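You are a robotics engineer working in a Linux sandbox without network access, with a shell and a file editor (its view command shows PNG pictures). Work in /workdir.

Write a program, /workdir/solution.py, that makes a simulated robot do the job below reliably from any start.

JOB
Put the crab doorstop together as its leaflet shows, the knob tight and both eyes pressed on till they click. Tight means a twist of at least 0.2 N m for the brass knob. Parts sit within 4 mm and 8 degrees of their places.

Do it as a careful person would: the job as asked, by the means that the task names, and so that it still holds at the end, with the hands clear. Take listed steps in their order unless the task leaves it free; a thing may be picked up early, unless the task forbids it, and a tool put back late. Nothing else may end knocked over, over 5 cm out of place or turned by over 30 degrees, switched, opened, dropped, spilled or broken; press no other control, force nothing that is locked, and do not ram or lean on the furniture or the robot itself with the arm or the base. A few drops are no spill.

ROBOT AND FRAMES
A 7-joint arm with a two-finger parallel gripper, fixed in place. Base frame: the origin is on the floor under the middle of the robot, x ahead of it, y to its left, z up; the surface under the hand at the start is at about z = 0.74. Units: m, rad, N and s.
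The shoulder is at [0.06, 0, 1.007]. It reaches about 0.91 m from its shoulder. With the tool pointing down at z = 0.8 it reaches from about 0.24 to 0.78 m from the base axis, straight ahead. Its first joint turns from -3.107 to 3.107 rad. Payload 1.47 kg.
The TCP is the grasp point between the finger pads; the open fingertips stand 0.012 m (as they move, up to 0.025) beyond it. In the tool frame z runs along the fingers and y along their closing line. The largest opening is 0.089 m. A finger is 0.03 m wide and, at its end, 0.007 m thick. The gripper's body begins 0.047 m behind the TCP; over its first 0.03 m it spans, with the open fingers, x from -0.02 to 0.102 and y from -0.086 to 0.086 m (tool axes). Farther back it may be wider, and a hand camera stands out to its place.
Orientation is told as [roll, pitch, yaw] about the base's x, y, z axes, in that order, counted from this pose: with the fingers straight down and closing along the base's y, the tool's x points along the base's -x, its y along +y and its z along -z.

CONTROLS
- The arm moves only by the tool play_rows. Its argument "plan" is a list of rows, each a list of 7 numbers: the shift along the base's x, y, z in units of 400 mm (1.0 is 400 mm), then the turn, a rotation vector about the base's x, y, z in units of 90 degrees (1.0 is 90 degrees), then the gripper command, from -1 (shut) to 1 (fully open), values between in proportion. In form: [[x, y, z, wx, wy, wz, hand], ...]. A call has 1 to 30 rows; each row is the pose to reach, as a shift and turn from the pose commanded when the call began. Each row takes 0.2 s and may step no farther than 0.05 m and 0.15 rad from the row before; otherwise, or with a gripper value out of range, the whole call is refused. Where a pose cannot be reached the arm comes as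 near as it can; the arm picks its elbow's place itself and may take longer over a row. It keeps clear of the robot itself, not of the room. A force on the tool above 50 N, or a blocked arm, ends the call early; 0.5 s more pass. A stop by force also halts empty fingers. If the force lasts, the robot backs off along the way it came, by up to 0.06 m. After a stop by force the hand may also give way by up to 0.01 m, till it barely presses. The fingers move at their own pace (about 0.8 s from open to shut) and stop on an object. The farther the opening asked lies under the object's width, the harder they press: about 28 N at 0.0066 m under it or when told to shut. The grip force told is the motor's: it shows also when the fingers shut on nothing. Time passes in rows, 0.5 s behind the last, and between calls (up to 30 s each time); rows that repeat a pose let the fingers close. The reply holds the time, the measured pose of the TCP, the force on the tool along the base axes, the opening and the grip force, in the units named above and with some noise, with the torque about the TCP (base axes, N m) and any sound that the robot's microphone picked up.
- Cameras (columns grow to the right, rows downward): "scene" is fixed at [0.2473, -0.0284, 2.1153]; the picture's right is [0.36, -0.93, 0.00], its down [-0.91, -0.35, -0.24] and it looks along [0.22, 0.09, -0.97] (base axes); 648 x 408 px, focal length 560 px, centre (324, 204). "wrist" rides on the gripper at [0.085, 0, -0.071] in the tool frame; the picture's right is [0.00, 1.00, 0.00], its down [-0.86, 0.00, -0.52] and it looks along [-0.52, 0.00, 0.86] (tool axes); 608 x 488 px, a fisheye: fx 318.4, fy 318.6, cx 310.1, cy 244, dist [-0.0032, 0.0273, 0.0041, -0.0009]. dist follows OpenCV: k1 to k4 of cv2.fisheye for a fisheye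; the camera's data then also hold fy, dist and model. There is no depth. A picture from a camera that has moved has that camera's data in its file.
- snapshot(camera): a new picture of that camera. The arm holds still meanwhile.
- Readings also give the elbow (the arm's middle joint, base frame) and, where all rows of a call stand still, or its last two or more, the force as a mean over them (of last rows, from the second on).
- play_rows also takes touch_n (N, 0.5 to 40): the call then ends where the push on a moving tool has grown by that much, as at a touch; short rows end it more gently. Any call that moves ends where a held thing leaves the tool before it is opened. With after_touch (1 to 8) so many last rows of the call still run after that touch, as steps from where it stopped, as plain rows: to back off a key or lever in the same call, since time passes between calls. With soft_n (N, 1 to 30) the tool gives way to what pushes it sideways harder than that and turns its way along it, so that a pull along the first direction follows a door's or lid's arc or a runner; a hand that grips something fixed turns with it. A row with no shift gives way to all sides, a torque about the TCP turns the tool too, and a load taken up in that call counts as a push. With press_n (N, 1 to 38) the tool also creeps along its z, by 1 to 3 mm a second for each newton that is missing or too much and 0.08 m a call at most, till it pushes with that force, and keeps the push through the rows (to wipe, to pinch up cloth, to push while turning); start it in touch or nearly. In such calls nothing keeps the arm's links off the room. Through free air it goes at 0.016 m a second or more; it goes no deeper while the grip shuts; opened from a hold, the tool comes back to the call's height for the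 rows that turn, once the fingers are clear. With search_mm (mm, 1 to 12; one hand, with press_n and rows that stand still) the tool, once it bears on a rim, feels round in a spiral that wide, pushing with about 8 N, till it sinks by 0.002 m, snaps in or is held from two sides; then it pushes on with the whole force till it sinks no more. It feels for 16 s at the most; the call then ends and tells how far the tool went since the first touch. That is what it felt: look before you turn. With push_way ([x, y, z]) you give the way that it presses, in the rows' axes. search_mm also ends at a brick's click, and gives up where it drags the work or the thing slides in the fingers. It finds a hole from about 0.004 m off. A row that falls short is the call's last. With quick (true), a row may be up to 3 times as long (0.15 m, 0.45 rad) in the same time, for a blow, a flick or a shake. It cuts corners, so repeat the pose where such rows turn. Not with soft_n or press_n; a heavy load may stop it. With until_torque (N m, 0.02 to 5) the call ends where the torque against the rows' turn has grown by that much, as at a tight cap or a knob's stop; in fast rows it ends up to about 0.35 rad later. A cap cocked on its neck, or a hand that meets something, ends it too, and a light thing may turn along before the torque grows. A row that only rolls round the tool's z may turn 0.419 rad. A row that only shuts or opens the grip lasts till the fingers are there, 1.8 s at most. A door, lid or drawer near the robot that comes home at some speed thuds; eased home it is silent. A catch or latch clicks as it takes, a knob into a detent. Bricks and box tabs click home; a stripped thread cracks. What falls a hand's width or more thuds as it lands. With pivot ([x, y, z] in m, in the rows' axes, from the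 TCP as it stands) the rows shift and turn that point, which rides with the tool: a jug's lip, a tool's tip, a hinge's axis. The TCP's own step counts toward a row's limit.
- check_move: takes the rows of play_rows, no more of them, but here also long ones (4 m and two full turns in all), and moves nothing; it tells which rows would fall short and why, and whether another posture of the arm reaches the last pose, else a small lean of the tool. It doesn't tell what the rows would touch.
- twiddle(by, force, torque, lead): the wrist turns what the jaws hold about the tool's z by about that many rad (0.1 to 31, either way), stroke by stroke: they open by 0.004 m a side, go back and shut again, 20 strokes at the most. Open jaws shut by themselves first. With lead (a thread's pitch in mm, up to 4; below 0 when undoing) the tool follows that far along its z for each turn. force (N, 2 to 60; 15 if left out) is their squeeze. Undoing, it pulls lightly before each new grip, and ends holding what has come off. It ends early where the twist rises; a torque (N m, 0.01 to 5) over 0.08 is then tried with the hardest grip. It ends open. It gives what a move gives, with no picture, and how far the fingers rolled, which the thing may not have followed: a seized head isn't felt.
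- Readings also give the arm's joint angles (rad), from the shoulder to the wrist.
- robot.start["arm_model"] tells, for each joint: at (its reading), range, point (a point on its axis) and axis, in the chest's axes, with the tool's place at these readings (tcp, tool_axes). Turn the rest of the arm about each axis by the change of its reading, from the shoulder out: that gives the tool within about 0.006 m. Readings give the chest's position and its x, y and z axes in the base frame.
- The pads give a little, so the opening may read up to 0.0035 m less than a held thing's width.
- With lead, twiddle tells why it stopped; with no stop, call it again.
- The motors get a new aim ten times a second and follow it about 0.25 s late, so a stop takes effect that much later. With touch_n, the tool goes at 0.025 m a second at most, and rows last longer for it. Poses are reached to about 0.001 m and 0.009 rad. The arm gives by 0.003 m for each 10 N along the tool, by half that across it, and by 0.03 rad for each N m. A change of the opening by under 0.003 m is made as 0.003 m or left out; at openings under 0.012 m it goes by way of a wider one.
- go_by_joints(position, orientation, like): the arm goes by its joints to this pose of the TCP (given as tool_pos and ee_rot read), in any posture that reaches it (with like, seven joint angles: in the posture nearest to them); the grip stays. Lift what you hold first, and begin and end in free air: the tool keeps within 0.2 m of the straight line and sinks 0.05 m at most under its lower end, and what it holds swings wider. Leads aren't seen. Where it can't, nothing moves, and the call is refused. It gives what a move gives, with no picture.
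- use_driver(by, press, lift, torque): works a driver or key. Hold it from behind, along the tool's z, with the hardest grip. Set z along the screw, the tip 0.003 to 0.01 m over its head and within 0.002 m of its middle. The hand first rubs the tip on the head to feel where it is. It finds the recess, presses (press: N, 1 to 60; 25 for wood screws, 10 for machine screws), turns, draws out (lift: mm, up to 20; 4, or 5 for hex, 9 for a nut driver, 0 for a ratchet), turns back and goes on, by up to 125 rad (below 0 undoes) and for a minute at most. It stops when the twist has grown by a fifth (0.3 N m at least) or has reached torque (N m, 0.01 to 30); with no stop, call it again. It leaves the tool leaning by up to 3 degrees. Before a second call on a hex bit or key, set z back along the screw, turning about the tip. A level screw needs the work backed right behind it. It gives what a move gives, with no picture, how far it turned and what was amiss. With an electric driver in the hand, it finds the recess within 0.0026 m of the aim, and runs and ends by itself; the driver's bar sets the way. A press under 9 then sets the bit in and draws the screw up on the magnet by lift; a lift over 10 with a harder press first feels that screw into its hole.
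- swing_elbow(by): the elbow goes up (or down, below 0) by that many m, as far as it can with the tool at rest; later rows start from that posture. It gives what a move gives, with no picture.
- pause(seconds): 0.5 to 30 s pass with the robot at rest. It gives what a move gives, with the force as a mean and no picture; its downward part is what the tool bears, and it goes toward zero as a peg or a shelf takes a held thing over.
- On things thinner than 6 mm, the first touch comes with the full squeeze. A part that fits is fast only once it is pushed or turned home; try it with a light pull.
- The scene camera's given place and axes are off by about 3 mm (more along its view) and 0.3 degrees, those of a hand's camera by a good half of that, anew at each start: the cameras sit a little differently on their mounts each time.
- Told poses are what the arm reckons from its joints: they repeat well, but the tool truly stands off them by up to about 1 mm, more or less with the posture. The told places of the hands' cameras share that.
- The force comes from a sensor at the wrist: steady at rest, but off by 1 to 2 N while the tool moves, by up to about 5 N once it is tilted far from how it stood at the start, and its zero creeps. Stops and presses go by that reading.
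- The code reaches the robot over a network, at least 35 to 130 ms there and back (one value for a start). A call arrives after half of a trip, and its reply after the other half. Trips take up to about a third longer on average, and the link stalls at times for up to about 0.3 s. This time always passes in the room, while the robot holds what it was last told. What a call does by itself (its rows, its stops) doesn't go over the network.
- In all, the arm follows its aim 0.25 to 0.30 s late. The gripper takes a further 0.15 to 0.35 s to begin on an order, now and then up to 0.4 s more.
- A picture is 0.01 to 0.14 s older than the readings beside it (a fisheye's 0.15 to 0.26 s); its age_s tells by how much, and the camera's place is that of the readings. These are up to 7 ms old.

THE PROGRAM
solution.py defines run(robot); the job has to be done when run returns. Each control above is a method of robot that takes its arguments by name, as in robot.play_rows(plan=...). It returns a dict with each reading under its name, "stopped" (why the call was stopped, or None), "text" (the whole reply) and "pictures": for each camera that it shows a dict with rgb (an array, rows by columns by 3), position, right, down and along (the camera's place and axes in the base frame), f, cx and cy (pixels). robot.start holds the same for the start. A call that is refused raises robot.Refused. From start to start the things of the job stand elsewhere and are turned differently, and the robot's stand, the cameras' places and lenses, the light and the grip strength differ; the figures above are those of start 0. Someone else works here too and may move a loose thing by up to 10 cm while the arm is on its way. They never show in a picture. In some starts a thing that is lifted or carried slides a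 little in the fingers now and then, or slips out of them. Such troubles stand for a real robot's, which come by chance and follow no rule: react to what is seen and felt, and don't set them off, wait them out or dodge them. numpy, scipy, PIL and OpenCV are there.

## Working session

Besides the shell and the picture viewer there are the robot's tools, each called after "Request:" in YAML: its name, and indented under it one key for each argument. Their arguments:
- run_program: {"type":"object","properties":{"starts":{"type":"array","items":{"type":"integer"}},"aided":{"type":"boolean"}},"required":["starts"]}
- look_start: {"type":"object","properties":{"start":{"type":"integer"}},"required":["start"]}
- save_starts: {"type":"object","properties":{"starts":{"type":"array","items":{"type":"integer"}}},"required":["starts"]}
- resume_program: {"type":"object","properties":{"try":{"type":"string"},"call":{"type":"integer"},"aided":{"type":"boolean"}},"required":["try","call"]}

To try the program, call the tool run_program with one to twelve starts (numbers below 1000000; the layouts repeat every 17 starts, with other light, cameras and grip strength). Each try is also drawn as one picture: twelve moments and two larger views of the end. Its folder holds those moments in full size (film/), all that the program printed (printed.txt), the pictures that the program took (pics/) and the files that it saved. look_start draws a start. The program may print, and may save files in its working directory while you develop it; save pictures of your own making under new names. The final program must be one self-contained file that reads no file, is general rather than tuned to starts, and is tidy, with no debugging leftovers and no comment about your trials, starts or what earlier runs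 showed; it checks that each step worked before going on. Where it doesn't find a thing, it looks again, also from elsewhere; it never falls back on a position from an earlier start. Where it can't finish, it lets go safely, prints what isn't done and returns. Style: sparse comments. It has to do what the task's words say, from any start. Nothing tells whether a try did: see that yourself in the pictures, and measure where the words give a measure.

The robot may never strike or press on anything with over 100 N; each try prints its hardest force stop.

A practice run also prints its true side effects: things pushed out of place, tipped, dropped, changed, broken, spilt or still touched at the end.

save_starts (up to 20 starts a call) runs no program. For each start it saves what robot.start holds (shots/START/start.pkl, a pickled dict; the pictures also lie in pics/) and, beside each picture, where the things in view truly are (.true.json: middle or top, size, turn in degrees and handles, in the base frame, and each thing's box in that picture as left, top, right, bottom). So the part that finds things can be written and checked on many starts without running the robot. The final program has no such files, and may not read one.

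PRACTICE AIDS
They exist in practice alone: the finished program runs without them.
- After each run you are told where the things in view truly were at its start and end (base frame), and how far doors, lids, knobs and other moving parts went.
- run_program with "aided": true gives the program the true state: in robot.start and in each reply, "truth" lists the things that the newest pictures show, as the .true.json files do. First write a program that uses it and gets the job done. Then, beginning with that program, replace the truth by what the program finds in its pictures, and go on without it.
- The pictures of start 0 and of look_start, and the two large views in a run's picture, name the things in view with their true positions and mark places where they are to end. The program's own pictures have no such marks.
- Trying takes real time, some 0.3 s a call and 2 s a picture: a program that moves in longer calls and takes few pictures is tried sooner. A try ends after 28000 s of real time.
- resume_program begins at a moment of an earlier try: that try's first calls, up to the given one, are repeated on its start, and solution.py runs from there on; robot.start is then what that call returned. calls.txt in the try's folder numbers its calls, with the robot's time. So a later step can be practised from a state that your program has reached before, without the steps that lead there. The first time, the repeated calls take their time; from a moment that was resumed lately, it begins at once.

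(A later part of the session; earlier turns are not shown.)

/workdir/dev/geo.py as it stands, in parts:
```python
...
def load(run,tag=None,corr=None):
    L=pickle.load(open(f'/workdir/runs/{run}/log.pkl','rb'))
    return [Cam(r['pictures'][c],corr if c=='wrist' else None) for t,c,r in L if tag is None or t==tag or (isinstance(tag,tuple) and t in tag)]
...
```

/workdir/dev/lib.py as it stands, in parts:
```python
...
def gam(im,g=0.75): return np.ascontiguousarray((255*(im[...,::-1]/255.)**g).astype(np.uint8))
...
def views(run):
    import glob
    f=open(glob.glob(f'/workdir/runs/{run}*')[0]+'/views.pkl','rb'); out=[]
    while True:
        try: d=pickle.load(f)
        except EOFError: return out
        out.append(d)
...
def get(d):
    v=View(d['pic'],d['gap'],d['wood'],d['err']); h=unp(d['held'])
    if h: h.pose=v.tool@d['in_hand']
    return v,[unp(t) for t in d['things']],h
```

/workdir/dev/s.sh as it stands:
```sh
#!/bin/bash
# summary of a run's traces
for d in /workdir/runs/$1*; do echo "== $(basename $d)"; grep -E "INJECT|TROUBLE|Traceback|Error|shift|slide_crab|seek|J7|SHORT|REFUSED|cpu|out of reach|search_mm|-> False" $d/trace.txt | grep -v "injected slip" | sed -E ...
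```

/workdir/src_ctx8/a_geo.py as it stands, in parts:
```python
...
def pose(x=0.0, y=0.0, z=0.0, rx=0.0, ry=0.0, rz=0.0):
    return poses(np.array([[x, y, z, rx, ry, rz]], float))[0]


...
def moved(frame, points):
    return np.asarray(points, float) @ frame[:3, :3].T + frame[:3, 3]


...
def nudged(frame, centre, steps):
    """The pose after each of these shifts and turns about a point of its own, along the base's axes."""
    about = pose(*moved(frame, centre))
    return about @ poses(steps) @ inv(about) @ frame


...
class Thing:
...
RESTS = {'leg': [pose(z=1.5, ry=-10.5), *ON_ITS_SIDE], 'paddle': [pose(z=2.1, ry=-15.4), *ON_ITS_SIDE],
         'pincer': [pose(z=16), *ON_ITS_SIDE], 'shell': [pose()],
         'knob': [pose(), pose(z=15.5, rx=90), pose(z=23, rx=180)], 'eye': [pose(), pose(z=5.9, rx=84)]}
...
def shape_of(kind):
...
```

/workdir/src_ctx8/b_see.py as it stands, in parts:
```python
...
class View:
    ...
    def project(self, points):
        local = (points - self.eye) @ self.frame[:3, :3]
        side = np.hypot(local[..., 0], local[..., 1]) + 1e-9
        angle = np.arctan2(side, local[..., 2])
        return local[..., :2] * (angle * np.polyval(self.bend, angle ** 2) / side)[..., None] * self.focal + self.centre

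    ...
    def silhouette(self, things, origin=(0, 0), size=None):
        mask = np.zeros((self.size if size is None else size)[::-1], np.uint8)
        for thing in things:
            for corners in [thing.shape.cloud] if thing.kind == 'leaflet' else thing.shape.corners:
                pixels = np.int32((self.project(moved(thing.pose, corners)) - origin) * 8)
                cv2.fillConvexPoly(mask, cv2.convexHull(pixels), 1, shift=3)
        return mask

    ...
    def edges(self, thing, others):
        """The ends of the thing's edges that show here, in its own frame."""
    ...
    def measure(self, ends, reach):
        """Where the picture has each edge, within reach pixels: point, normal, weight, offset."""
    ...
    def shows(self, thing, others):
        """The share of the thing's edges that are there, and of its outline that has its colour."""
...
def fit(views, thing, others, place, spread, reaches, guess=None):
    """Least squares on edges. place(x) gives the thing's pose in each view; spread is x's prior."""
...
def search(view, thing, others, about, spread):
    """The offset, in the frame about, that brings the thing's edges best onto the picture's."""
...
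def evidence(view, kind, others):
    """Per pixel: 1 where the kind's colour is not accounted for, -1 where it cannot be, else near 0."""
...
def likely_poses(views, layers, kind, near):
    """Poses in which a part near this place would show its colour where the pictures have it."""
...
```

```bash
cd /workdir && cp dev/solution_038.py solution.py && dev/s.sh 045 120 26
```

```text
== 045_start200
[ 38 68] slide_crab 
[ 51 89] shift shell[721,290,0,-0,0,-95] w38,awk7 [731,296,0,-0,-0,-125]
[331 694] INJECT drop eye[691,-38,94,0,21,-0]
[355 731] seek eye [728.93 -13.84 15. ] v 58 eye[703,-36,46,53,85,89] [87.07 0.85 0.87 0]
[355 731] shift eye[703,-36,46,53,85,89] w15,awk16 [755,-141,5,81,-25,-28]
[386 790] shift eye[755,-141,5,81,-25,-28] w15,awk26 [748,-152,0,0,0,115]
[446 900] INJECT drop eye[647,77,95,-0,20,0]
[470 937] seek eye [628.72 46.52 15. ] v 75 NONE None
[480 962] seek eye [645.83 82.55 15. ] v 78 NONE None
[490 988] seek eye [764.94 -37.61 15. ] v 81 NONE None
[500 1014] seek eye [717.11 110.92 15. ] v 84 NONE None
[510 1033] seek eye [683.7 -58.15 15. ] v 87 NONE None
[520 1059] seek eye [651.17 -23.16 15. ] v 90 NONE None
[560 1129] seek eye [628.65 46.1 15. ] v 102 NONE None
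[570 1156] seek eye [646.24 82.1 15. ] v 105 NONE None
[580 1182] seek eye [683.75 -55.27 15. ] v 108 NONE None
[590 1207] seek eye [761.73 -37.6 15. ] v 111 NONE None
[600 1231] seek eye [693.52 162.9 15. ] v 114 NONE None
[610 1251] seek eye [719.21 -53.37 15. ] v 117 NONE None
[650 1319] seek eye [627.82 47.22 15. ] v 129 eye[621,58,5,84,0,0] [84. 0.77 0.85 0]
[650 1319] shift eye[621,58,5,84,0,0] w15,awk26 [582,30,5,75,-43,-48]
[677 1364] shift eye[582,30,5,75,-43,-48] w15,awk26 [572,24,0,0,0,60]
[740 1470] cpu 121
The crab doorstop is together.
== 045_start201
[256 428] shift knob[684,-112,0,-0,0,0] w31,awk15 [684,-152,0,0,0,0]
[306 668] INJECT drop eye[723,113,96,0,7,0]
[330 706] seek eye [740.89 119.51 15. ] v 51 NONE None
[340 726] seek eye [783.47 236.32 15. ] v 54 eye[793,252,5,82,-17,-19] [84. 0.86 0.96 0]
[340 726] shift eye[793,252,5,82,-17,-19] w15,awk26 [728,249,5,67,-60,-67]
[369 779] shift eye[728,249,5,67,-60,-67] w15,awk26 [716,248,0,0,0,126]
[427 886] INJECT drop eye[745,128,96,0,21,0]
[453 931] seek eye [743.29 119.8 15. ] v 71 eye[744,117,5,5,-90,-148] [62.47 0.47 0.5 0]
[453 931] slide_crab 
[468 986] slide_crab 
[504 1054] seek eye [763.97 81.07 15. ] v 81 NONE None
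[514 1074] seek eye [734.96 167.41 15. ] v 84 eye[737,171,5,19,109,121] [84. 0.94 0.96 1. ]
[514 1074] shift eye[737,171,5,19,109,121] w15,awk16 [740,190,5,35,-98,-109]
[542 1122] shift eye[740,190,5,35,-98,-109] w15,awk26 [732,200,0,0,0,69]
[603 1224] cpu 65
The crab doorstop is together.
== 045_start202
[292 647] INJECT drop eye[731,142,96,-0,14,-0]
[316 686] seek eye [744.53 123.94 15. ] v 49 eye[771,110,5,31,-101,-112] [84. 1. 1. 1.]
[345 742] slide_crab 
[359 783] slide_crab 
[375 816] TROUBLE the crab is not where it was
[398 857] seek eye [782.23 143.11 15. ] v 62 eye[792,131,5,29,-102,-114] [84. 0.84 1. 0]
[398 857] shift eye[792,131,5,29,-102,-114] w27,awk20 [770,189,5,29,-102,-114]
[425 906] shift eye[770,189,5,29,-102,-114] w15,awk26 [764,200,0,0,0,31]
[456 963] INJECT drop eye[589,39,96,0,7,-0]
[482 1006] seek eye [624.71 63.65 15. ] v 76 eye[631,74,5,81,-22,-25] [84. 0.92 0.82 0]
[482 1006] shift eye[631,74,5,81,-22,-25] w15,awk26 [566,65,5,48,-85,-95]
[513 1072] shift eye[566,65,5,48,-85,-95] w15,awk26 [556,72,0,0,0,118]
[578 1185] cpu 65
The crab doorstop is together.
== 045_start203
[ 21 34] slide_crab 
[308 638] INJECT drop eye[656,69,99,-0,-0,0]
[332 674] seek eye [632.77 67.35 15. ] v 51 eye[637,72,5,50,-83,-92] [84. 0.88 0.72 1. ]
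[357 722] shift eye[637,72,5,50,-83,-92] w27,awk28 [599,34,5,50,-83,-92]
[384 768] shift eye[599,34,5,50,-83,-92] w15,awk26 [588,40,0,0,0,122]
[417 829] INJECT drop eye[742,-70,98,-0,-0,0]
[443 870] seek eye [690.85 -81.04 15. ] v 68 eye[690,-74,5,83,10,11] [84. 0.85 1. 0]
[443 870] slide_crab 
[468 931] shift eye[690,-74,5,83,10,11] w15,awk16 [687,-76,5,83,-11,-12]
[473 940] TROUBLE the eye is not where it was
[494 975] seek eye [654.23 -52.47 15. ] v 80 eye[657,-41,5,83,-11,-12] [84. 0.96 0.93 0]
[494 975] shift eye[657,-41,5,83,-11,-12] w15,awk26 [636,-72,0,0,0,105]
[553 1080] cpu 65
The crab doorstop is together.
== 045_start204
[ 21 35] slide_crab 
[272 466] search [-0, -0, 0]
[320 705] INJECT drop eye[642,60,97,-0,7,-0]
[344 742] seek eye [629.25 47.1 15. ] v 52 eye[616,52,5,71,54,60] [84. 0.93 0.96 0]
[373 797] slide_crab 
[387 840] slide_crab 
[403 878] TROUBLE the crab is not where it was
[426 915] seek eye [545.58 73. 15. ] v 65 eye[535,64,5,53,80,89] [84. 0.94 1. 1. ]
[426 915] shift eye[535,64,5,53,80,89] w15,awk16 [538,59,5,7,117,129]
[453 961] shift eye[538,59,5,7,117,129] w15,awk26 [540,72,0,0,0,143]
[464 983] TROUBLE the held thing left the tool
[488 1025] seek eye [500.9 -96.41 15. ] v 77 eye[499,-92,5,83,4,4] [84. 1. 1. 0]
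[488 1025] shift eye[499,-92,5,83,4,4] w15,awk26 [508,-104,0,0,0,5]
[498 1047] TROUBLE the held thing left the tool
[520 1083] seek eye [ 501.34 -175.44 15. ] v 84 eye[506,-170,5,81,-24,-27] [84. 1. 1. 0]
[520 1083] shift eye[506,-170,5,81,-24,-27] w15,awk30 [460,-200,0,0,0,-33]
[549 1137] INJECT drop eye[717,24,98,-0,-0,-0]
[575 1179] seek eye [743.57 46.23 15. ] v 93 eye[717,24,39,0,0,58] [0.14 0.86 0.92 0]
[617 1251] cpu 74
The crab doorstop is together.
== 045_start205
[ 21 39] slide_crab 
[ 35 66] shift knob[776,-81,-0,0,0,0] w31,awk7 [748,-168,0,0,0,0]
[321 710] INJECT drop eye[630,50,98,-0,-0,-0]
[345 749] seek eye [631.07 46.38 15. ] v 53 eye[644,48,5,33,-46,-99] [49.79 0.89 1. 0]
[375 811] slide_crab 
[391 863] slide_crab 
[427 932] seek eye [545.74 21.3 15. ] v 66 eye[545,26,0,0,0,137] [0. 0.96 0.94 0]
[427 932] shift eye[545,26,0,0,0,137] w15,awk16 [508,8,0,0,0,137]
[430 942] TROUBLE the eye is not where it was
[451 978] seek eye [546.07 21.56 15. ] v 73 eye[545,26,0,0,0,139] [0. 1. 0.82 1. ]
[451 978] shift eye[545,26,0,0,0,139] w15,awk22 [508,8,0,0,0,139]
[454 990] TROUBLE the eye is not where it was
[477 1029] seek eye [545.65 21.36 15. ] v 80 eye[545,26,0,0,0,110] [0. 0.92 0.83 1. ]
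[477 1029] shift eye[545,26,0,0,0,110] w15,awk26 [508,8,0,0,0,110]
[514 1094] INJECT drop eye[633,-32,98,0,0,0]
[540 1136] seek eye [520.17 50.34 15. ] v 92 eye[509,60,5,79,32,36] [84. 1. 1. 0]
[540 1136] shift eye[509,60,5,79,32,36] w15,awk16 [511,68,5,83,-10,-12]
[568 1187] shift eye[511,68,5,83,-10,-12] w15,awk26 [508,56,0,0,0,-44]
[626 1282] cpu 83
The crab doorstop is together.
== 045_start206
[308 669] INJECT drop eye[609,68,98,-0,0,-0]
[332 708] seek eye [644.45 12.5 15. ] v 51 NONE None
[342 734] seek eye [779.16 -26.43 15. ] v 54 NONE None
[352 759] seek eye [676.96 -35.65 15. ] v 57 NONE None
[362 778] seek eye [742.15 119.99 15. ] v 60 NONE None
[372 804] seek eye [720.44 -99.2 15. ] v 63 NONE None
[382 823] seek eye [718.47 171.89 15. ] v 66 NONE None
[453 942] seek eye [646.15 12.04 15. ] v 81 NONE None
[463 967] seek eye [780.65 -26.11 15. ] v 84 NONE None
[473 987] seek eye [671.87 91.22 15. ] v 87 NONE None
[483 1007] seek eye [701.4 -56.4 15. ] v 90 NONE None
[493 1026] seek eye [741.06 121.6 15. ] v 93 NONE None
[503 1046] seek eye [720.15 -97.55 15. ] v 96 NONE None
[543 1110] seek eye [646.88 11.68 15. ] v 108 NONE None
[553 1136] seek eye [701.33 -55.88 15. ] v 111 NONE None
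[563 1160] seek eye [742.29 120.14 15. ] v 114 NONE None
[573 1181] seek eye [780.11 -29.57 15. ] v 117 NONE None
[583 1200] seek eye [719.49 -94.24 15. ] v 120 NONE None
[593 1220] seek eye [741.01 -40.41 15. ] v 123 NONE None
[633 1292] seek eye [645.78 12. 15. ] v 135 eye[654,7,5,48,-86,-95] [84. 0.96 0.85 0]
[633 1292] shift eye[654,7,5,48,-86,-95] w15,awk30 [632,39,5,64,-66,-73]
[658 1339] shift eye[632,39,5,64,-66,-73] w15,awk26 [604,40,0,0,0,58]
[692 1406] INJECT drop eye[709,-49,99,-0,-0,-0]
[716 1446] seek eye [780.55 -23.64 15. ] v 149 NONE None
[726 1465] seek eye [712.98 -56.15 15. ] v 152 eye[711,-44,34,12,-5,-43] [13.04 0.71 0.81 0]
[767 1537] cpu 92
The crab doorstop is together.
== 045_start207
[ 21 33] slide_crab 
[201 344] slide_crab 
[289 479] shift knob[756,-195,-0,0,0,0] w31,awk7 [732,-200,0,0,0,0]
[340 718] INJECT drop eye[605,70,95,3,6,60]
[364 753] seek eye [597.19 15.76 15. ] v 55 eye[601,28,5,83,-13,-14] [84. 1. 0.89 0]
[364 753] shift eye[601,28,5,83,-13,-14] w15,awk22 [565,32,5,78,-35,-38]
[393 804] shift eye[565,32,5,78,-35,-38] w15,awk26 [556,24,0,0,0,12]
[452 900] INJECT drop eye[647,-27,94,5,20,29]
[476 937] seek eye [653.56 -28.62 15. ] v 72 NONE None
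[486 963] seek eye [765.72 -28.22 15. ] v 75 NONE None
[496 988] seek eye [692.55 -48.16 15. ] v 78 NONE None
[506 1012] seek eye [658.53 93.47 15. ] v 81 NONE None
[516 1038] seek eye [704.36 -93.97 15. ] v 84 NONE None
[526 1056] seek eye [689.01 125.8 15. ] v 87 NONE None
[566 1120] seek eye [653.69 -29.68 15. ] v 99 NONE None
[576 1145] seek eye [765.61 -27. 15. ] v 102 NONE None
[586 1170] seek eye [704.06 -93.96 15. ] v 105 NONE None
[596 1188] seek eye [691.97 -48.61 15. ] v 108 NONE None
[606 1213] seek eye [730.46 126.04 15. ] v 111 eye[727,109,5,25,105,117] [84. 0.25 0.75 0.7 ]
[629 1265] seek eye [728.92 126.35 15. ] v 117 NONE None
[639 1288] seek eye [688.36 125.26 15. ] v 120 NONE None
[649 1312] seek eye [632.45 148.02 15. ] v 123 NONE None
[659 1337] seek eye [765.86 -28.4 15. ] v 126 NONE None
[669 1360] seek eye [705.15 176.82 15. ] v 129 NONE None
[679 1379] seek eye [653.7 -28.84 15. ] v 132 NONE None
[719 1445] seek eye [730.41 126.08 15. ] v 144 NONE None
Stopped: no eye is to be seen. Not done: eye.
```

```bash
cd /workdir && for s in 202 204 205 201 203; do echo == $s; grep -A7 slide_crab runs/045_start$s/trace.txt | tail -n +1 | grep -E "grasp knob|twiddle|track_crab|TROUBLE" | sed -E 's/ +/ /g; s/\{[^}]*\}//' | cut -c1-175; done
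```

```text
== 202
[348 755] v55 grasp knob[721.0,38.9,53.8,-3.0,-2.5,59.2] d [-0.78 -0.1 0.11 0.02 0.02 -0.74] shows [0.87 0.85] 52
[355 778] twiddle  z 82.5 F [0.4 0.4 0.3] Tz 0.0 gap 0.0455 fingers rolled: 0.035 | strokes: 2 | stopped: the twist at the wrist rose to the torque asked for
[359 783] v56 track_crab shell[736.6,98.3,29.9,0.0,-0.0,-92.2] d [ 1.81 -3.27 -0.12 0. -0. -1.73] shows [0.2 0.75] 136
[359 783] v56 track_crab shell[738.9,81.6,30.3,-0.0,0.0,-83.2] d [18.47 -0.76 0.34 -0. 0. 7.23] shows [0.73 0.9 ] 161
[362 786] v57 grasp knob[740.0,80.5,54.2,-2.9,-2.7,66.7] d [-0.08 0.15 -0.32 0.01 -0.01 0.3 ] shows [0.9 0.9] 52
[371 812] twiddle  z 82.0 F [0.1 0.3 0.2] Tz 0.0 gap 0.0455 fingers rolled: 0.017 | strokes: 2 | stopped: the twist at the wrist rose to the torque asked for
[375 816] v58 track_crab shell[687.8,9.4,30.0,0.0,0.0,-82.3] d [ 2.08 -1.38 0.02 0. 0. 0.87] shows [0.27 0.74] 138
[375 816] v58 track_crab shell[688.6,8.7,30.0,-0.0,0.0,-81.4] d [ 2.87 -0.67 0.03 -0. 0. 1.79] shows [0.3 0.78] 141
[375 816] TROUBLE the crab is not where it was
== 204
[ 35 60] v7 track_crab belly[705.8,31.6,0.1,-0.0,-0.0,-89.2] d [-2.29 0.08 0.08 0. -0. 0.85] shows [0.87 0.99] 240
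[376 810] v58 grasp knob[700.7,32.1,53.1,1.1,-1.7,2.4] d [-0.62 0.6 -0.05 -0. 0.01 -0.12] shows [0.87 0.9 ] 52
[383 836] twiddle  z 80.7 F [ 0. -0.1 0.3] Tz -0.01 gap 0.0473 fingers rolled: 0.0 | strokes: 2 | stopped: the twist at the wrist rose to the torque asked for
[387 840] v59 track_crab shell[614.0,80.1,29.3,0.0,-0.0,-86.5] d [ 0.9 2.7 -0.66 0. -0. 1.35] shows [0.31 0.9 ] 143
[387 840] v59 track_crab shell[615.4,75.9,30.0,0.0,-0.0,-80.7] d [ 5.15 3.98 0.01 0. -0. 7.13] shows [0.85 0.92] 147
[390 844] v60 grasp knob[614.9,77.0,53.1,1.2,-1.7,9.6] d [ 0.08 0. -0.22 -0. -0.01 0.02] shows [0.87 0.86] 52
[399 874] twiddle  z 80.7 F [ 0. -0.2 0.5] Tz -0.01 gap 0.0451 fingers rolled: 0.017 | strokes: 2 | stopped: the twist at the wrist rose to the torque asked for
[403 878] v61 track_crab shell[706.6,-29.7,30.5,0.0,0.0,-81.5] d [-4.17 1.86 0.53 -0. 0. -0.77] shows [0.23 0.76] 155
[403 878] v61 track_crab shell[709.2,-30.2,29.3,0.0,-0.0,-77.2] d [-3.26 4.41 -0.72 0. -0. 3.49] shows [0.24 0.76] 158
[403 878] TROUBLE the crab is not where it was
== 205
[ 35 66] v7 track_crab belly[695.3,30.1,-0.0,0.0,0.0,-87.7] d [-5.16 -0.04 -0. 0. 0. 2.35] shows [0.84 0.99] 237
[ 38 72] v8 grasp knob[777.8,-82.1,0.0,0.0,-0.0,0.1] d [ 1.08 -0.21 0.03 0. -0. 0.06] shows [0.79 0.86] 52
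[378 832] v59 grasp knob[695.0,30.8,53.3,1.0,0.1,2.1] d [ 0.38 0.3 -0.46 -0. -0.02 -0.59] shows [0.87 0.82] 52
[387 859] twiddle  z 80.7 F [-0.6 -0.1 0. ] Tz -0.02 gap 0.0452 fingers rolled: 0.017 | strokes: 2 | stopped: the twist at the wrist rose to the torque asked for
[391 863] v60 track_crab shell[604.7,29.3,29.9,-0.0,-0.0,-87.1] d [ 1.49 -0.59 -0.06 0. -0. 0.59] shows [0.31 0.88] 144
[391 863] v60 track_crab shell[611.3,33.1,29.6,0.0,-0.0,-71.9] d [-2.03 6.2 -0.41 0. 0. 15.78] shows [0.84 0.89] 186
[394 866] v61 grasp knob[610.8,32.6,52.9,1.0,0.2,17.0] d [-0.45 -0.27 -0.29 -0.01 -0.03 -0.86] shows [0.87 0.81] 52
[403 895] twiddle  z 80.5 F [-0.7 -0.2 -0.1] Tz -0.01 gap 0.0473 fingers rolled: 0.279 | strokes: 2 | stopped: the twist at the wrist rose to the torque asked for
[407 900] v62 track_crab shell[700.3,-11.9,30.6,0.0,-0.0,-74.6] d [-5.06 0.59 0.59 0. -0. -2.72] shows [0.42 0.9 ] 170
[407 900] v62 track_crab shell[699.0,-9.7,29.8,0.0,0.0,-75.3] d [-7.6 0.09 -0.22 0. 0. -3.39] shows [0.82 0.91] 169
== 201
[456 955] v74 grasp knob[720.3,39.1,52.9,1.4,-0.9,0.3] d [ 0.23 -0.45 -0.05 -0. 0.01 0.32] shows [0.87 0.85] 52
[464 981] twiddle  z 80.5 F [-0.4 0.4 -0.1] Tz 0.0 gap 0.0465 fingers rolled: 0.017 | strokes: 2 | stopped: the twist at the wrist rose to the torque asked for
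[468 986] v75 track_crab shell[720.8,106.7,30.3,-0.0,-0.0,-87.4] d [ 2.88 0.81 0.31 -0. -0. 2.95] shows [0.4 0.87] 168
[468 986] v75 track_crab shell[720.5,100.9,30.1,0.0,-0.0,-86.0] d [8.69 0.55 0.06 0. 0. 4.29] shows [0.81 0.93] 176
[471 989] v76 grasp knob[720.5,100.6,53.0,1.4,-0.8,4.4] d [-0.3 0.21 -0.09 -0.01 -0. -0.19] shows [0.87 0.86] 52
[480 1016] twiddle  z 80.7 F [-0.3 0. 0. ] Tz 0.0 gap 0.0473 fingers rolled: 0.017 | strokes: 2 | stopped: the twist at the wrist rose to the torque asked for
[484 1020] v77 track_crab shell[712.5,2.7,30.0,-0.0,0.0,-85.4] d [-1.7 2.05 0.04 -0. -0. 0.61] shows [0.42 0.81] 143
[484 1020] v77 track_crab shell[711.0,13.4,30.2,-0.0,-0.0,-85.1] d [-12.5 1.29 0.18 0. -0. 0.9 ] shows [0.81 0.89] 185
== 203
[ 35 58] v7 track_crab belly[705.9,40.3,-0.0,0.0,0.0,-90.0] d [-0.5 0.44 -0. -0. 0. 0.06] shows [0.87 0.99] 238
[446 890] v71 grasp knob[705.7,40.4,53.0,0.9,-0.8,-0.0] d [-0.37 0.1 -0.44 -0.01 -0.02 -0.33] shows [0.87 0.85] 52
[455 916] twiddle  z 79.9 F [-0.1 -0.8 0.4] Tz 0.0 gap 0.0465 fingers rolled: 0.017 | strokes: 2 | stopped: the twist at the wrist rose to the torque asked for
[459 920] v72 track_crab shell[697.0,118.6,30.6,0.0,0.0,-89.2] d [ 1.01 0.29 0.59 -0. 0. 0.89] shows [0.27 0.87] 164
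[459 920] v72 track_crab shell[698.8,108.4,30.3,-0.0,-0.0,-86.9] d [11.25 2.14 0.25 0. -0. 3.26] shows [0.84 0.9 ] 178
```

```bash
cd /workdir/dev && cat > t66.py <<'E'
exec(open('lib.py').read())
import glob,re
cases=[]
for d in sorted(glob.glob('/workdir/runs/0[234]*')):
    try: L=[l for l in open(d+'/trace.txt') if 'seek eye' in l]
    except FileNotFoundError: continue
    if not L: continue
    run=d.split('/')[-1]
    try: V=views(run)
    except Exception as e: continue
    for l in L:
        m=re.search(r'seek eye \[(.*?)\] v (\d+) (\S+)',l); near=np.array(m[1].split(),float); k=int(m[2])
        if k+2>=len(V): continue
        tr=[t for j in range(k,k+3) for t in (V[j]['truth'] or []) if t['name']=='crab eye']
        if not any(V[j]['truth'] for j in range(k,k+3)): continue
        T=get(V[k])[1]
        c=[np.array(t['centre'])*1000-(0,0,740) for t in tr]
        c=[x for x in c if all(norm(x-t.middle)>6 for t in T if t.kind=='eye')]
        true=min(c,key=lambda x:norm((x-near)[:2])) if c else None
        cases.append(dict(run=run,k=k,near=near,true=true,was=m[3],V=[{a:b for a,b in V[j].items() if a!='truth'} for j in range(k,k+3)]))
pickle.dump(cases,open('eyes2.pkl','wb'))
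pos=[c for c in cases if c['true'] is not None and norm((c['true']-c['near'])[:2])<30]
print(len(cases),len(pos),sum(c['was']=='NONE' for c in pos))
for c in pos:
    if c['was']=='NONE': print(c['run'],c['k'],c['near'].round(),c['true'].round())
print('false',[(c['run'],c['k']) for c in cases if not any(c is p for p in pos) and c['was']!='NONE'])
E
OMP_NUM_THREADS=1 python t66.py
```

```text
137 40 15
045_start200 75 [629.  47.  15.] [622.  45.   7.]
045_start200 102 [629.  46.  15.] [622.  45.   7.]
045_start206 51 [644.  12.  15.] [643.  14.   7.]
045_start206 81 [646.  12.  15.] [643.  14.   7.]
045_start206 108 [647.  12.  15.] [643.  14.   7.]
045_start207 72 [654. -29.  15.] [639. -34.   7.]
045_start207 99 [654. -30.  15.] [639. -34.   7.]
045_start207 132 [654. -29.  15.] [639. -34.   7.]
045_start207 159 [654. -29.  15.] [639. -34.   7.]
045_start207 186 [654. -29.  15.] [639. -34.   7.]
045_start207 213 [653. -29.  15.] [639. -34.   7.]
045_start207 318 [654. -30.  15.] [639. -34.   7.]
045_start207 348 [654. -29.  15.] [639. -34.   7.]
045_start207 375 [654. -29.  15.] [639. -34.   7.]
045_start207 402 [653. -29.  15.] [639. -34.   7.]
false [('032_start211', 65), ('045_start204', 93), ('045_start207', 111)]
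```

```bash
cd /workdir/dev && cat > t67.py <<'E'
exec(open('lib.py').read())
C=pickle.load(open('eyes2.pkl','rb'))
rows=[]
for c in C:
    if (c['run'][-3:],c['k']) in (('200',75),('206',51),('207',72),('207',111),('204',93)):
        vs=[get(d)[0] for d in c['V']]; T=get(c['V'][0])[1]
        p=c['true'] if c['true'] is not None and norm((c['true']-c['near'])[:2])<40 else c['near']
        print(c['run'],c['k'],c['near'],c['true'],c['was'])
        ims=[]
        for v in vs:
            l=cv2.GaussianBlur(evidence(v,'eye',T),(0,0),1.0)
            q=v.project(p).round().astype(int); M=np.float32([[1,0,55-q[0]],[0,1,55-q[1]]])
            a=cv2.warpAffine(gam(v.rgb,0.6),M,(110,110)); b=cv2.warpAffine(np.uint8((l+1)*127),M,(110,110))
            ims+=[a,np.dstack([b]*3)]
        rows.append(np.hstack(ims))
cv2.imwrite('/workdir/v/m.png',cv2.resize(np.vstack(rows),None,fx=2,fy=2,interpolation=cv2.INTER_CUBIC))
E
OMP_NUM_THREADS=1 python t67.py
```

```text
045_start200 75 [628.72  46.52  15.  ] [622.  45.   7.] NONE
045_start204 93 [743.57  46.23  15.  ] [716.  25.  53.] eye[717.0,24.3,39.6,0.1,0.1,58.2]
045_start206 51 [644.45  12.5   15.  ] [643.  14.   7.] NONE
045_start207 72 [653.56 -28.62  15.  ] [639. -34.   7.] NONE
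045_start207 111 [730.46 126.04  15.  ] [639. -34.   7.] eye[727.0,109.6,5.9,25.3,105.8,117.5]
```

View /workdir/v/m.png

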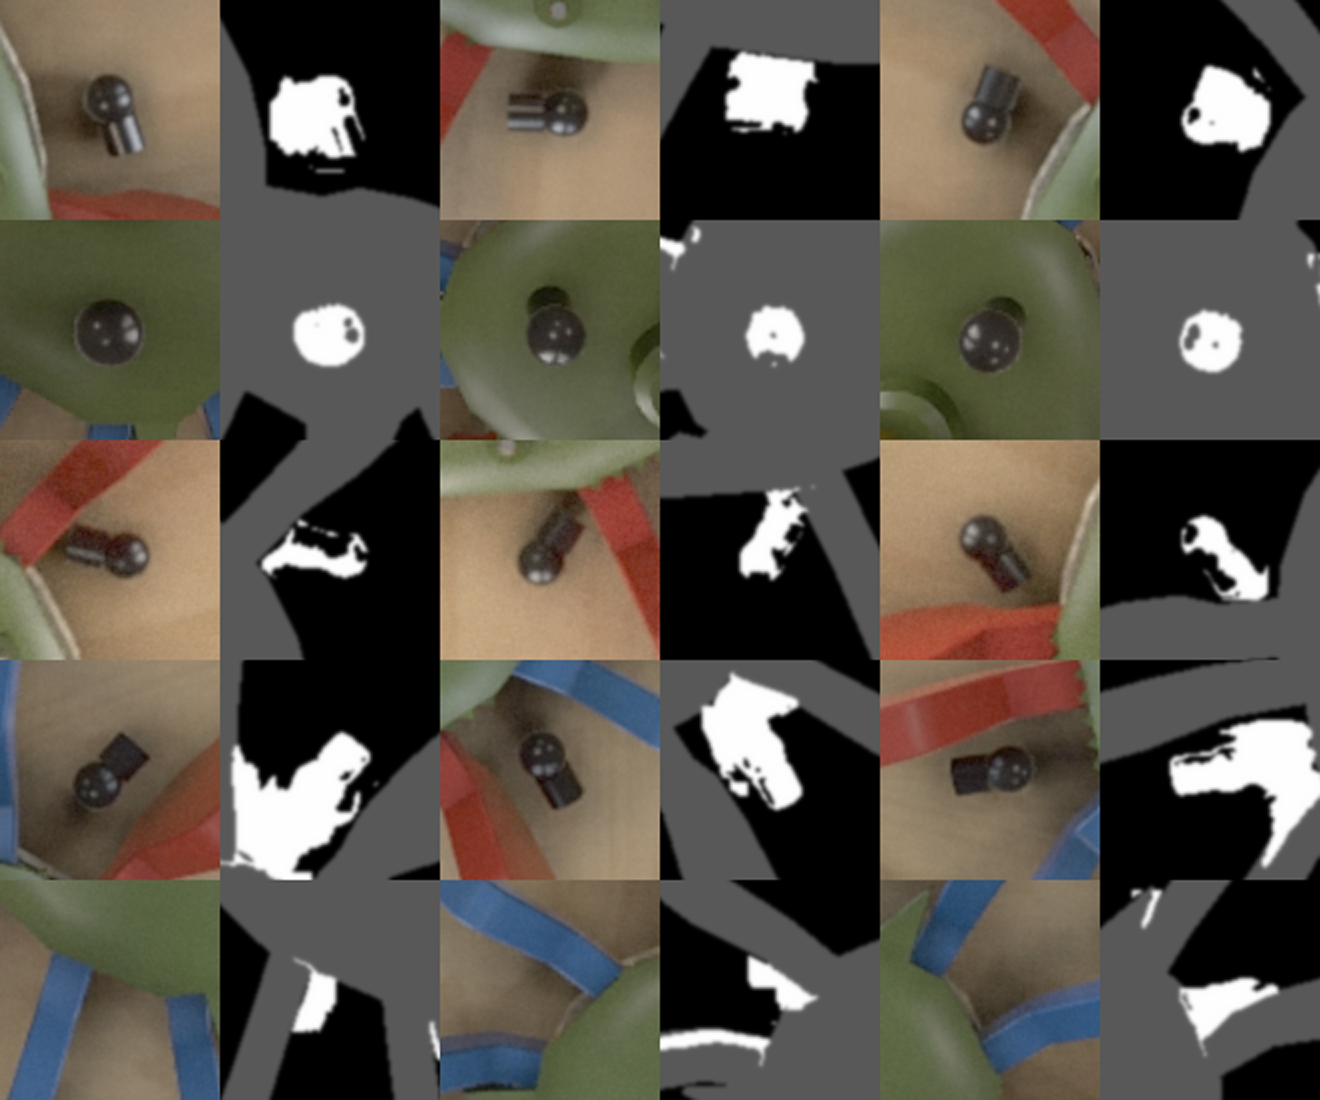

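```bash
cd /workdir/dev && cat > t68.py <<'E'
exec(open('lib.py').read())
from multiprocessing import Pool
C=pickle.load(open('eyes2.pkl','rb'))
def overlap(view, layer, thing):
    inside = view.silhouette([thing]) > 0
    around = cv2.dilate(np.uint8(inside), np.ones((15, 15))) > inside
    hits = (layer[inside] > 0.5).sum()
    return hits / (hits + 1 - layer[inside].clip(max=0).sum() + (layer[around] > 0.5).sum())
def one(i):
    c=C[i]; vs=[get(d)[0] for d in c['V']]; T=get(c['V'][0])[1]; kind='eye'; centre=shape_of(kind).middle
    layers=[cv2.GaussianBlur(evidence(v,kind,T),(0,0),1.0) for v in vs]
    pos=c['true'] is not None and norm((c['true']-c['near'])[:2])<36
    def settle(frame,free):
        place=lambda x:[nudged(frame,centre,x[None])[0]]*3
        x=fit(vs,Thing(kind,frame),T,place,free*(3,3,3,6,6,6)+.01,(6,4,2.5,1.5,1.5)); t=Thing(kind,place(x)[0])
        ok=[(v,l) for v,l in zip(vs,layers) if len(v.edges(t,T))>=6]; n=max(2,len(ok))
        e=sum(v.shows(t,T)[0] for v,l in ok)/n; o=sum(overlap(v,l,t) for v,l in ok)/n
        sl=[]
        for v,l in ok:
            ends=moved(t.pose,v.edges(t,T)); w,off=v.measure(ends,2)[2:]; sl.append(np.mean((abs(off)<1.1)*w))
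        return e,o,sum(sl)/n,len(ok),norm(t.middle-c['true']) if c['true'] is not None else 99
    R=[settle(f,fr) for f,fr in likely_poses(vs,layers,kind,c['near'])]
    ideal=[]
    if pos and c['true'][2]<9:
        for yaw in range(0,360,30):
            t=Thing(kind,pose(rz=yaw)@RESTS[kind][1]); ideal.append(settle(pose(*(c['true']-t.middle)[:2])@t.pose,np.array([1,1,0,0,0,1])))
    return c['run'],c['k'],pos,c['was'],R,ideal
with Pool(2) as p: out=p.map(one,range(len(C)))
pickle.dump(out,open('t68.pkl','wb'))
f=lambda r:np.round(r,2).tolist()
for run,k,pos,was,R,ideal in out:
    if pos: print(run[:3],run[-3:],k,was=='NONE','best',f(max(R,key=lambda r:r[0]+r[1],default=[0])),'ideal',f(max(ideal,key=lambda r:r[0]+r[1],default=[0])))
neg=[(run[-3:],k,f(max(R,key=lambda r:3*r[0]+r[1]))) for run,k,pos,was,R,ideal in out if not pos and R]
for n in sorted(neg,key=lambda n:-3*n[2][0]-n[2][1])[:14]: print(n)
E
time OMP_NUM_THREADS=1 python t68.py
```

```text
020 t16 79 False best [0.8, 0.75, 0.28, 3.0, 1.0] ideal [0.76, 0.75, 0.25, 3.0, 0.91]
032 117 61 False best [0.95, 0.9, 0.39, 3.0, 1.33] ideal [0]
032 211 65 False best [0.9, 0.88, 0.37, 3.0, 0.96] ideal [0]
045 200 58 False best [0.88, 0.94, 0.32, 3.0, 1.17] ideal [0]
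045 200 75 True best [0.73, 0.62, 0.25, 3.0, 2.05] ideal [0.86, 0.61, 0.32, 3.0, 1.19]
045 200 102 True best [0.63, 0.68, 0.19, 3.0, 6.01] ideal [0.82, 0.6, 0.3, 3.0, 1.07]
045 200 129 False best [0.71, 0.65, 0.25, 3.0, 1.1] ideal [0.84, 0.62, 0.32, 3.0, 1.13]
045 201 54 False best [0.98, 0.86, 0.43, 3.0, 1.6] ideal [0.91, 0.85, 0.4, 3.0, 1.35]
045 201 71 False best [0.85, 0.67, 0.3, 3.0, 4.88] ideal [0]
045 201 84 False best [0.96, 0.76, 0.42, 3.0, 0.5] ideal [0.95, 0.76, 0.41, 3.0, 0.5]
045 202 49 False best [0.97, 0.53, 0.37, 3.0, 1.35] ideal [0.97, 0.53, 0.37, 3.0, 1.27]
045 202 62 False best [0.92, 0.9, 0.39, 3.0, 0.48] ideal [0.9, 0.89, 0.38, 3.0, 0.31]
045 202 76 False best [0.93, 0.8, 0.39, 3.0, 1.22] ideal [0.9, 0.8, 0.37, 3.0, 1.06]
045 203 51 False best [0.82, 0.58, 0.34, 3.0, 1.06] ideal [0.89, 0.57, 0.37, 3.0, 0.32]
045 203 68 False best [0.82, 0.6, 0.35, 3.0, 0.88] ideal [0.83, 0.6, 0.35, 3.0, 0.88]
045 203 80 False best [0.94, 0.76, 0.4, 3.0, 0.86] ideal [0.91, 0.75, 0.39, 3.0, 0.7]
045 204 52 False best [0.92, 0.82, 0.4, 3.0, 1.21] ideal [0.91, 0.83, 0.39, 3.0, 1.21]
045 204 65 False best [0.98, 0.88, 0.45, 3.0, 0.57] ideal [0.98, 0.88, 0.45, 3.0, 0.57]
045 204 77 False best [0.97, 0.82, 0.43, 3.0, 0.76] ideal [0.97, 0.82, 0.43, 3.0, 0.76]
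045 204 84 False best [0.97, 0.88, 0.4, 3.0, 0.53] ideal [0.95, 0.88, 0.4, 3.0, 0.55]
045 204 93 False best [0.88, 0.91, 0.35, 3.0, 1.47] ideal [0]
045 205 53 False best [0.98, 0.56, 0.38, 3.0, 7.04] ideal [0]
045 205 66 False best [0.93, 0.67, 0.39, 3.0, 0.55] ideal [0]
045 205 73 False best [0.94, 0.66, 0.4, 3.0, 0.85] ideal [0]
045 205 80 False best [0.94, 0.64, 0.4, 3.0, 0.78] ideal [0]
045 205 92 False best [1.0, 0.81, 0.43, 3.0, 0.26] ideal [0.98, 0.8, 0.43, 3.0, 0.34]
045 206 51 True best [0.86, 0.53, 0.33, 3.0, 0.63] ideal [0.85, 0.53, 0.33, 3.0, 0.59]
045 206 81 True best [0.86, 0.5, 0.34, 3.0, 0.67] ideal [0.86, 0.5, 0.34, 3.0, 0.67]
045 206 108 True best [0.84, 0.51, 0.33, 3.0, 0.58] ideal [0.82, 0.51, 0.32, 3.0, 0.56]
045 206 135 False best [0.9, 0.52, 0.35, 3.0, 0.51] ideal [0.91, 0.52, 0.35, 3.0, 0.51]
045 206 152 False best [0.73, 0.74, 0.24, 3.0, 1.5] ideal [0]
045 207 55 False best [0.93, 0.78, 0.39, 3.0, 0.55] ideal [0.91, 0.78, 0.38, 3.0, 0.52]
045 207 72 True best [0.51, 0.54, 0.14, 3.0, 14.2] ideal [1.0, 0.67, 0.4, 3.0, 1.18]
045 207 99 True best [0.51, 0.58, 0.15, 3.0, 12.72] ideal [0.98, 0.67, 0.39, 3.0, 1.1]
045 207 132 True best [0.51, 0.54, 0.15, 3.0, 14.35] ideal [0.98, 0.67, 0.39, 3.0, 1.1]
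045 207 159 True best [0.51, 0.54, 0.14, 3.0, 14.56] ideal [0.91, 0.67, 0.37, 3.0, 1.1]
045 207 186 True best [0.49, 0.56, 0.1, 3.0, 22.42] ideal [0.93, 0.66, 0.38, 3.0, 1.21]
045 207 213 True best [0.52, 0.53, 0.14, 3.0, 16.74] ideal [0.95, 0.66, 0.38, 3.0, 1.26]
045 207 318 True best [0.56, 0.55, 0.17, 3.0, 14.45] ideal [0.98, 0.68, 0.39, 3.0, 1.09]
045 207 348 True best [0.56, 0.6, 0.16, 3.0, 9.91] ideal [0.96, 0.67, 0.39, 3.0, 1.14]
045 207 375 True best [0.54, 0.56, 0.14, 3.0, 13.46] ideal [0.99, 0.67, 0.39, 3.0, 1.05]
045 207 402 True best [0.59, 0.51, 0.17, 3.0, 11.25] ideal [0.99, 0.68, 0.39, 3.0, 1.11]
('200', 78, [0.72, 0.64, 0.23, 3.0, 2.06])
('206', 123, [0.7, 0.7, 0.16, 2.0, 110.26])
('207', 252, [0.76, 0.51, 0.17, 3.0, 189.22])
('207', 387, [0.69, 0.67, 0.14, 3.0, 180.3])
('207', 333, [0.69, 0.6, 0.13, 3.0, 183.83])
('200', 105, [0.68, 0.62, 0.23, 3.0, 5.86])
('207', 198, [0.7, 0.56, 0.13, 3.0, 182.48])
('207', 225, [0.69, 0.59, 0.16, 2.0, 178.75])
('207', 360, [0.66, 0.67, 0.12, 3.0, 188.6])
('207', 111, [0.67, 0.59, 0.12, 3.0, 181.55])
('207', 306, [0.63, 0.68, 0.13, 3.0, 180.67])
('206', 93, [0.74, 0.32, 0.13, 2.0, 143.77])
('206', 111, [0.72, 0.35, 0.14, 3.0, 61.82])
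('207', 144, [0.67, 0.49, 0.13, 3.0, 184.64])
real	4m54.231s
user	8m59.082s
sys	0m29.225s
```

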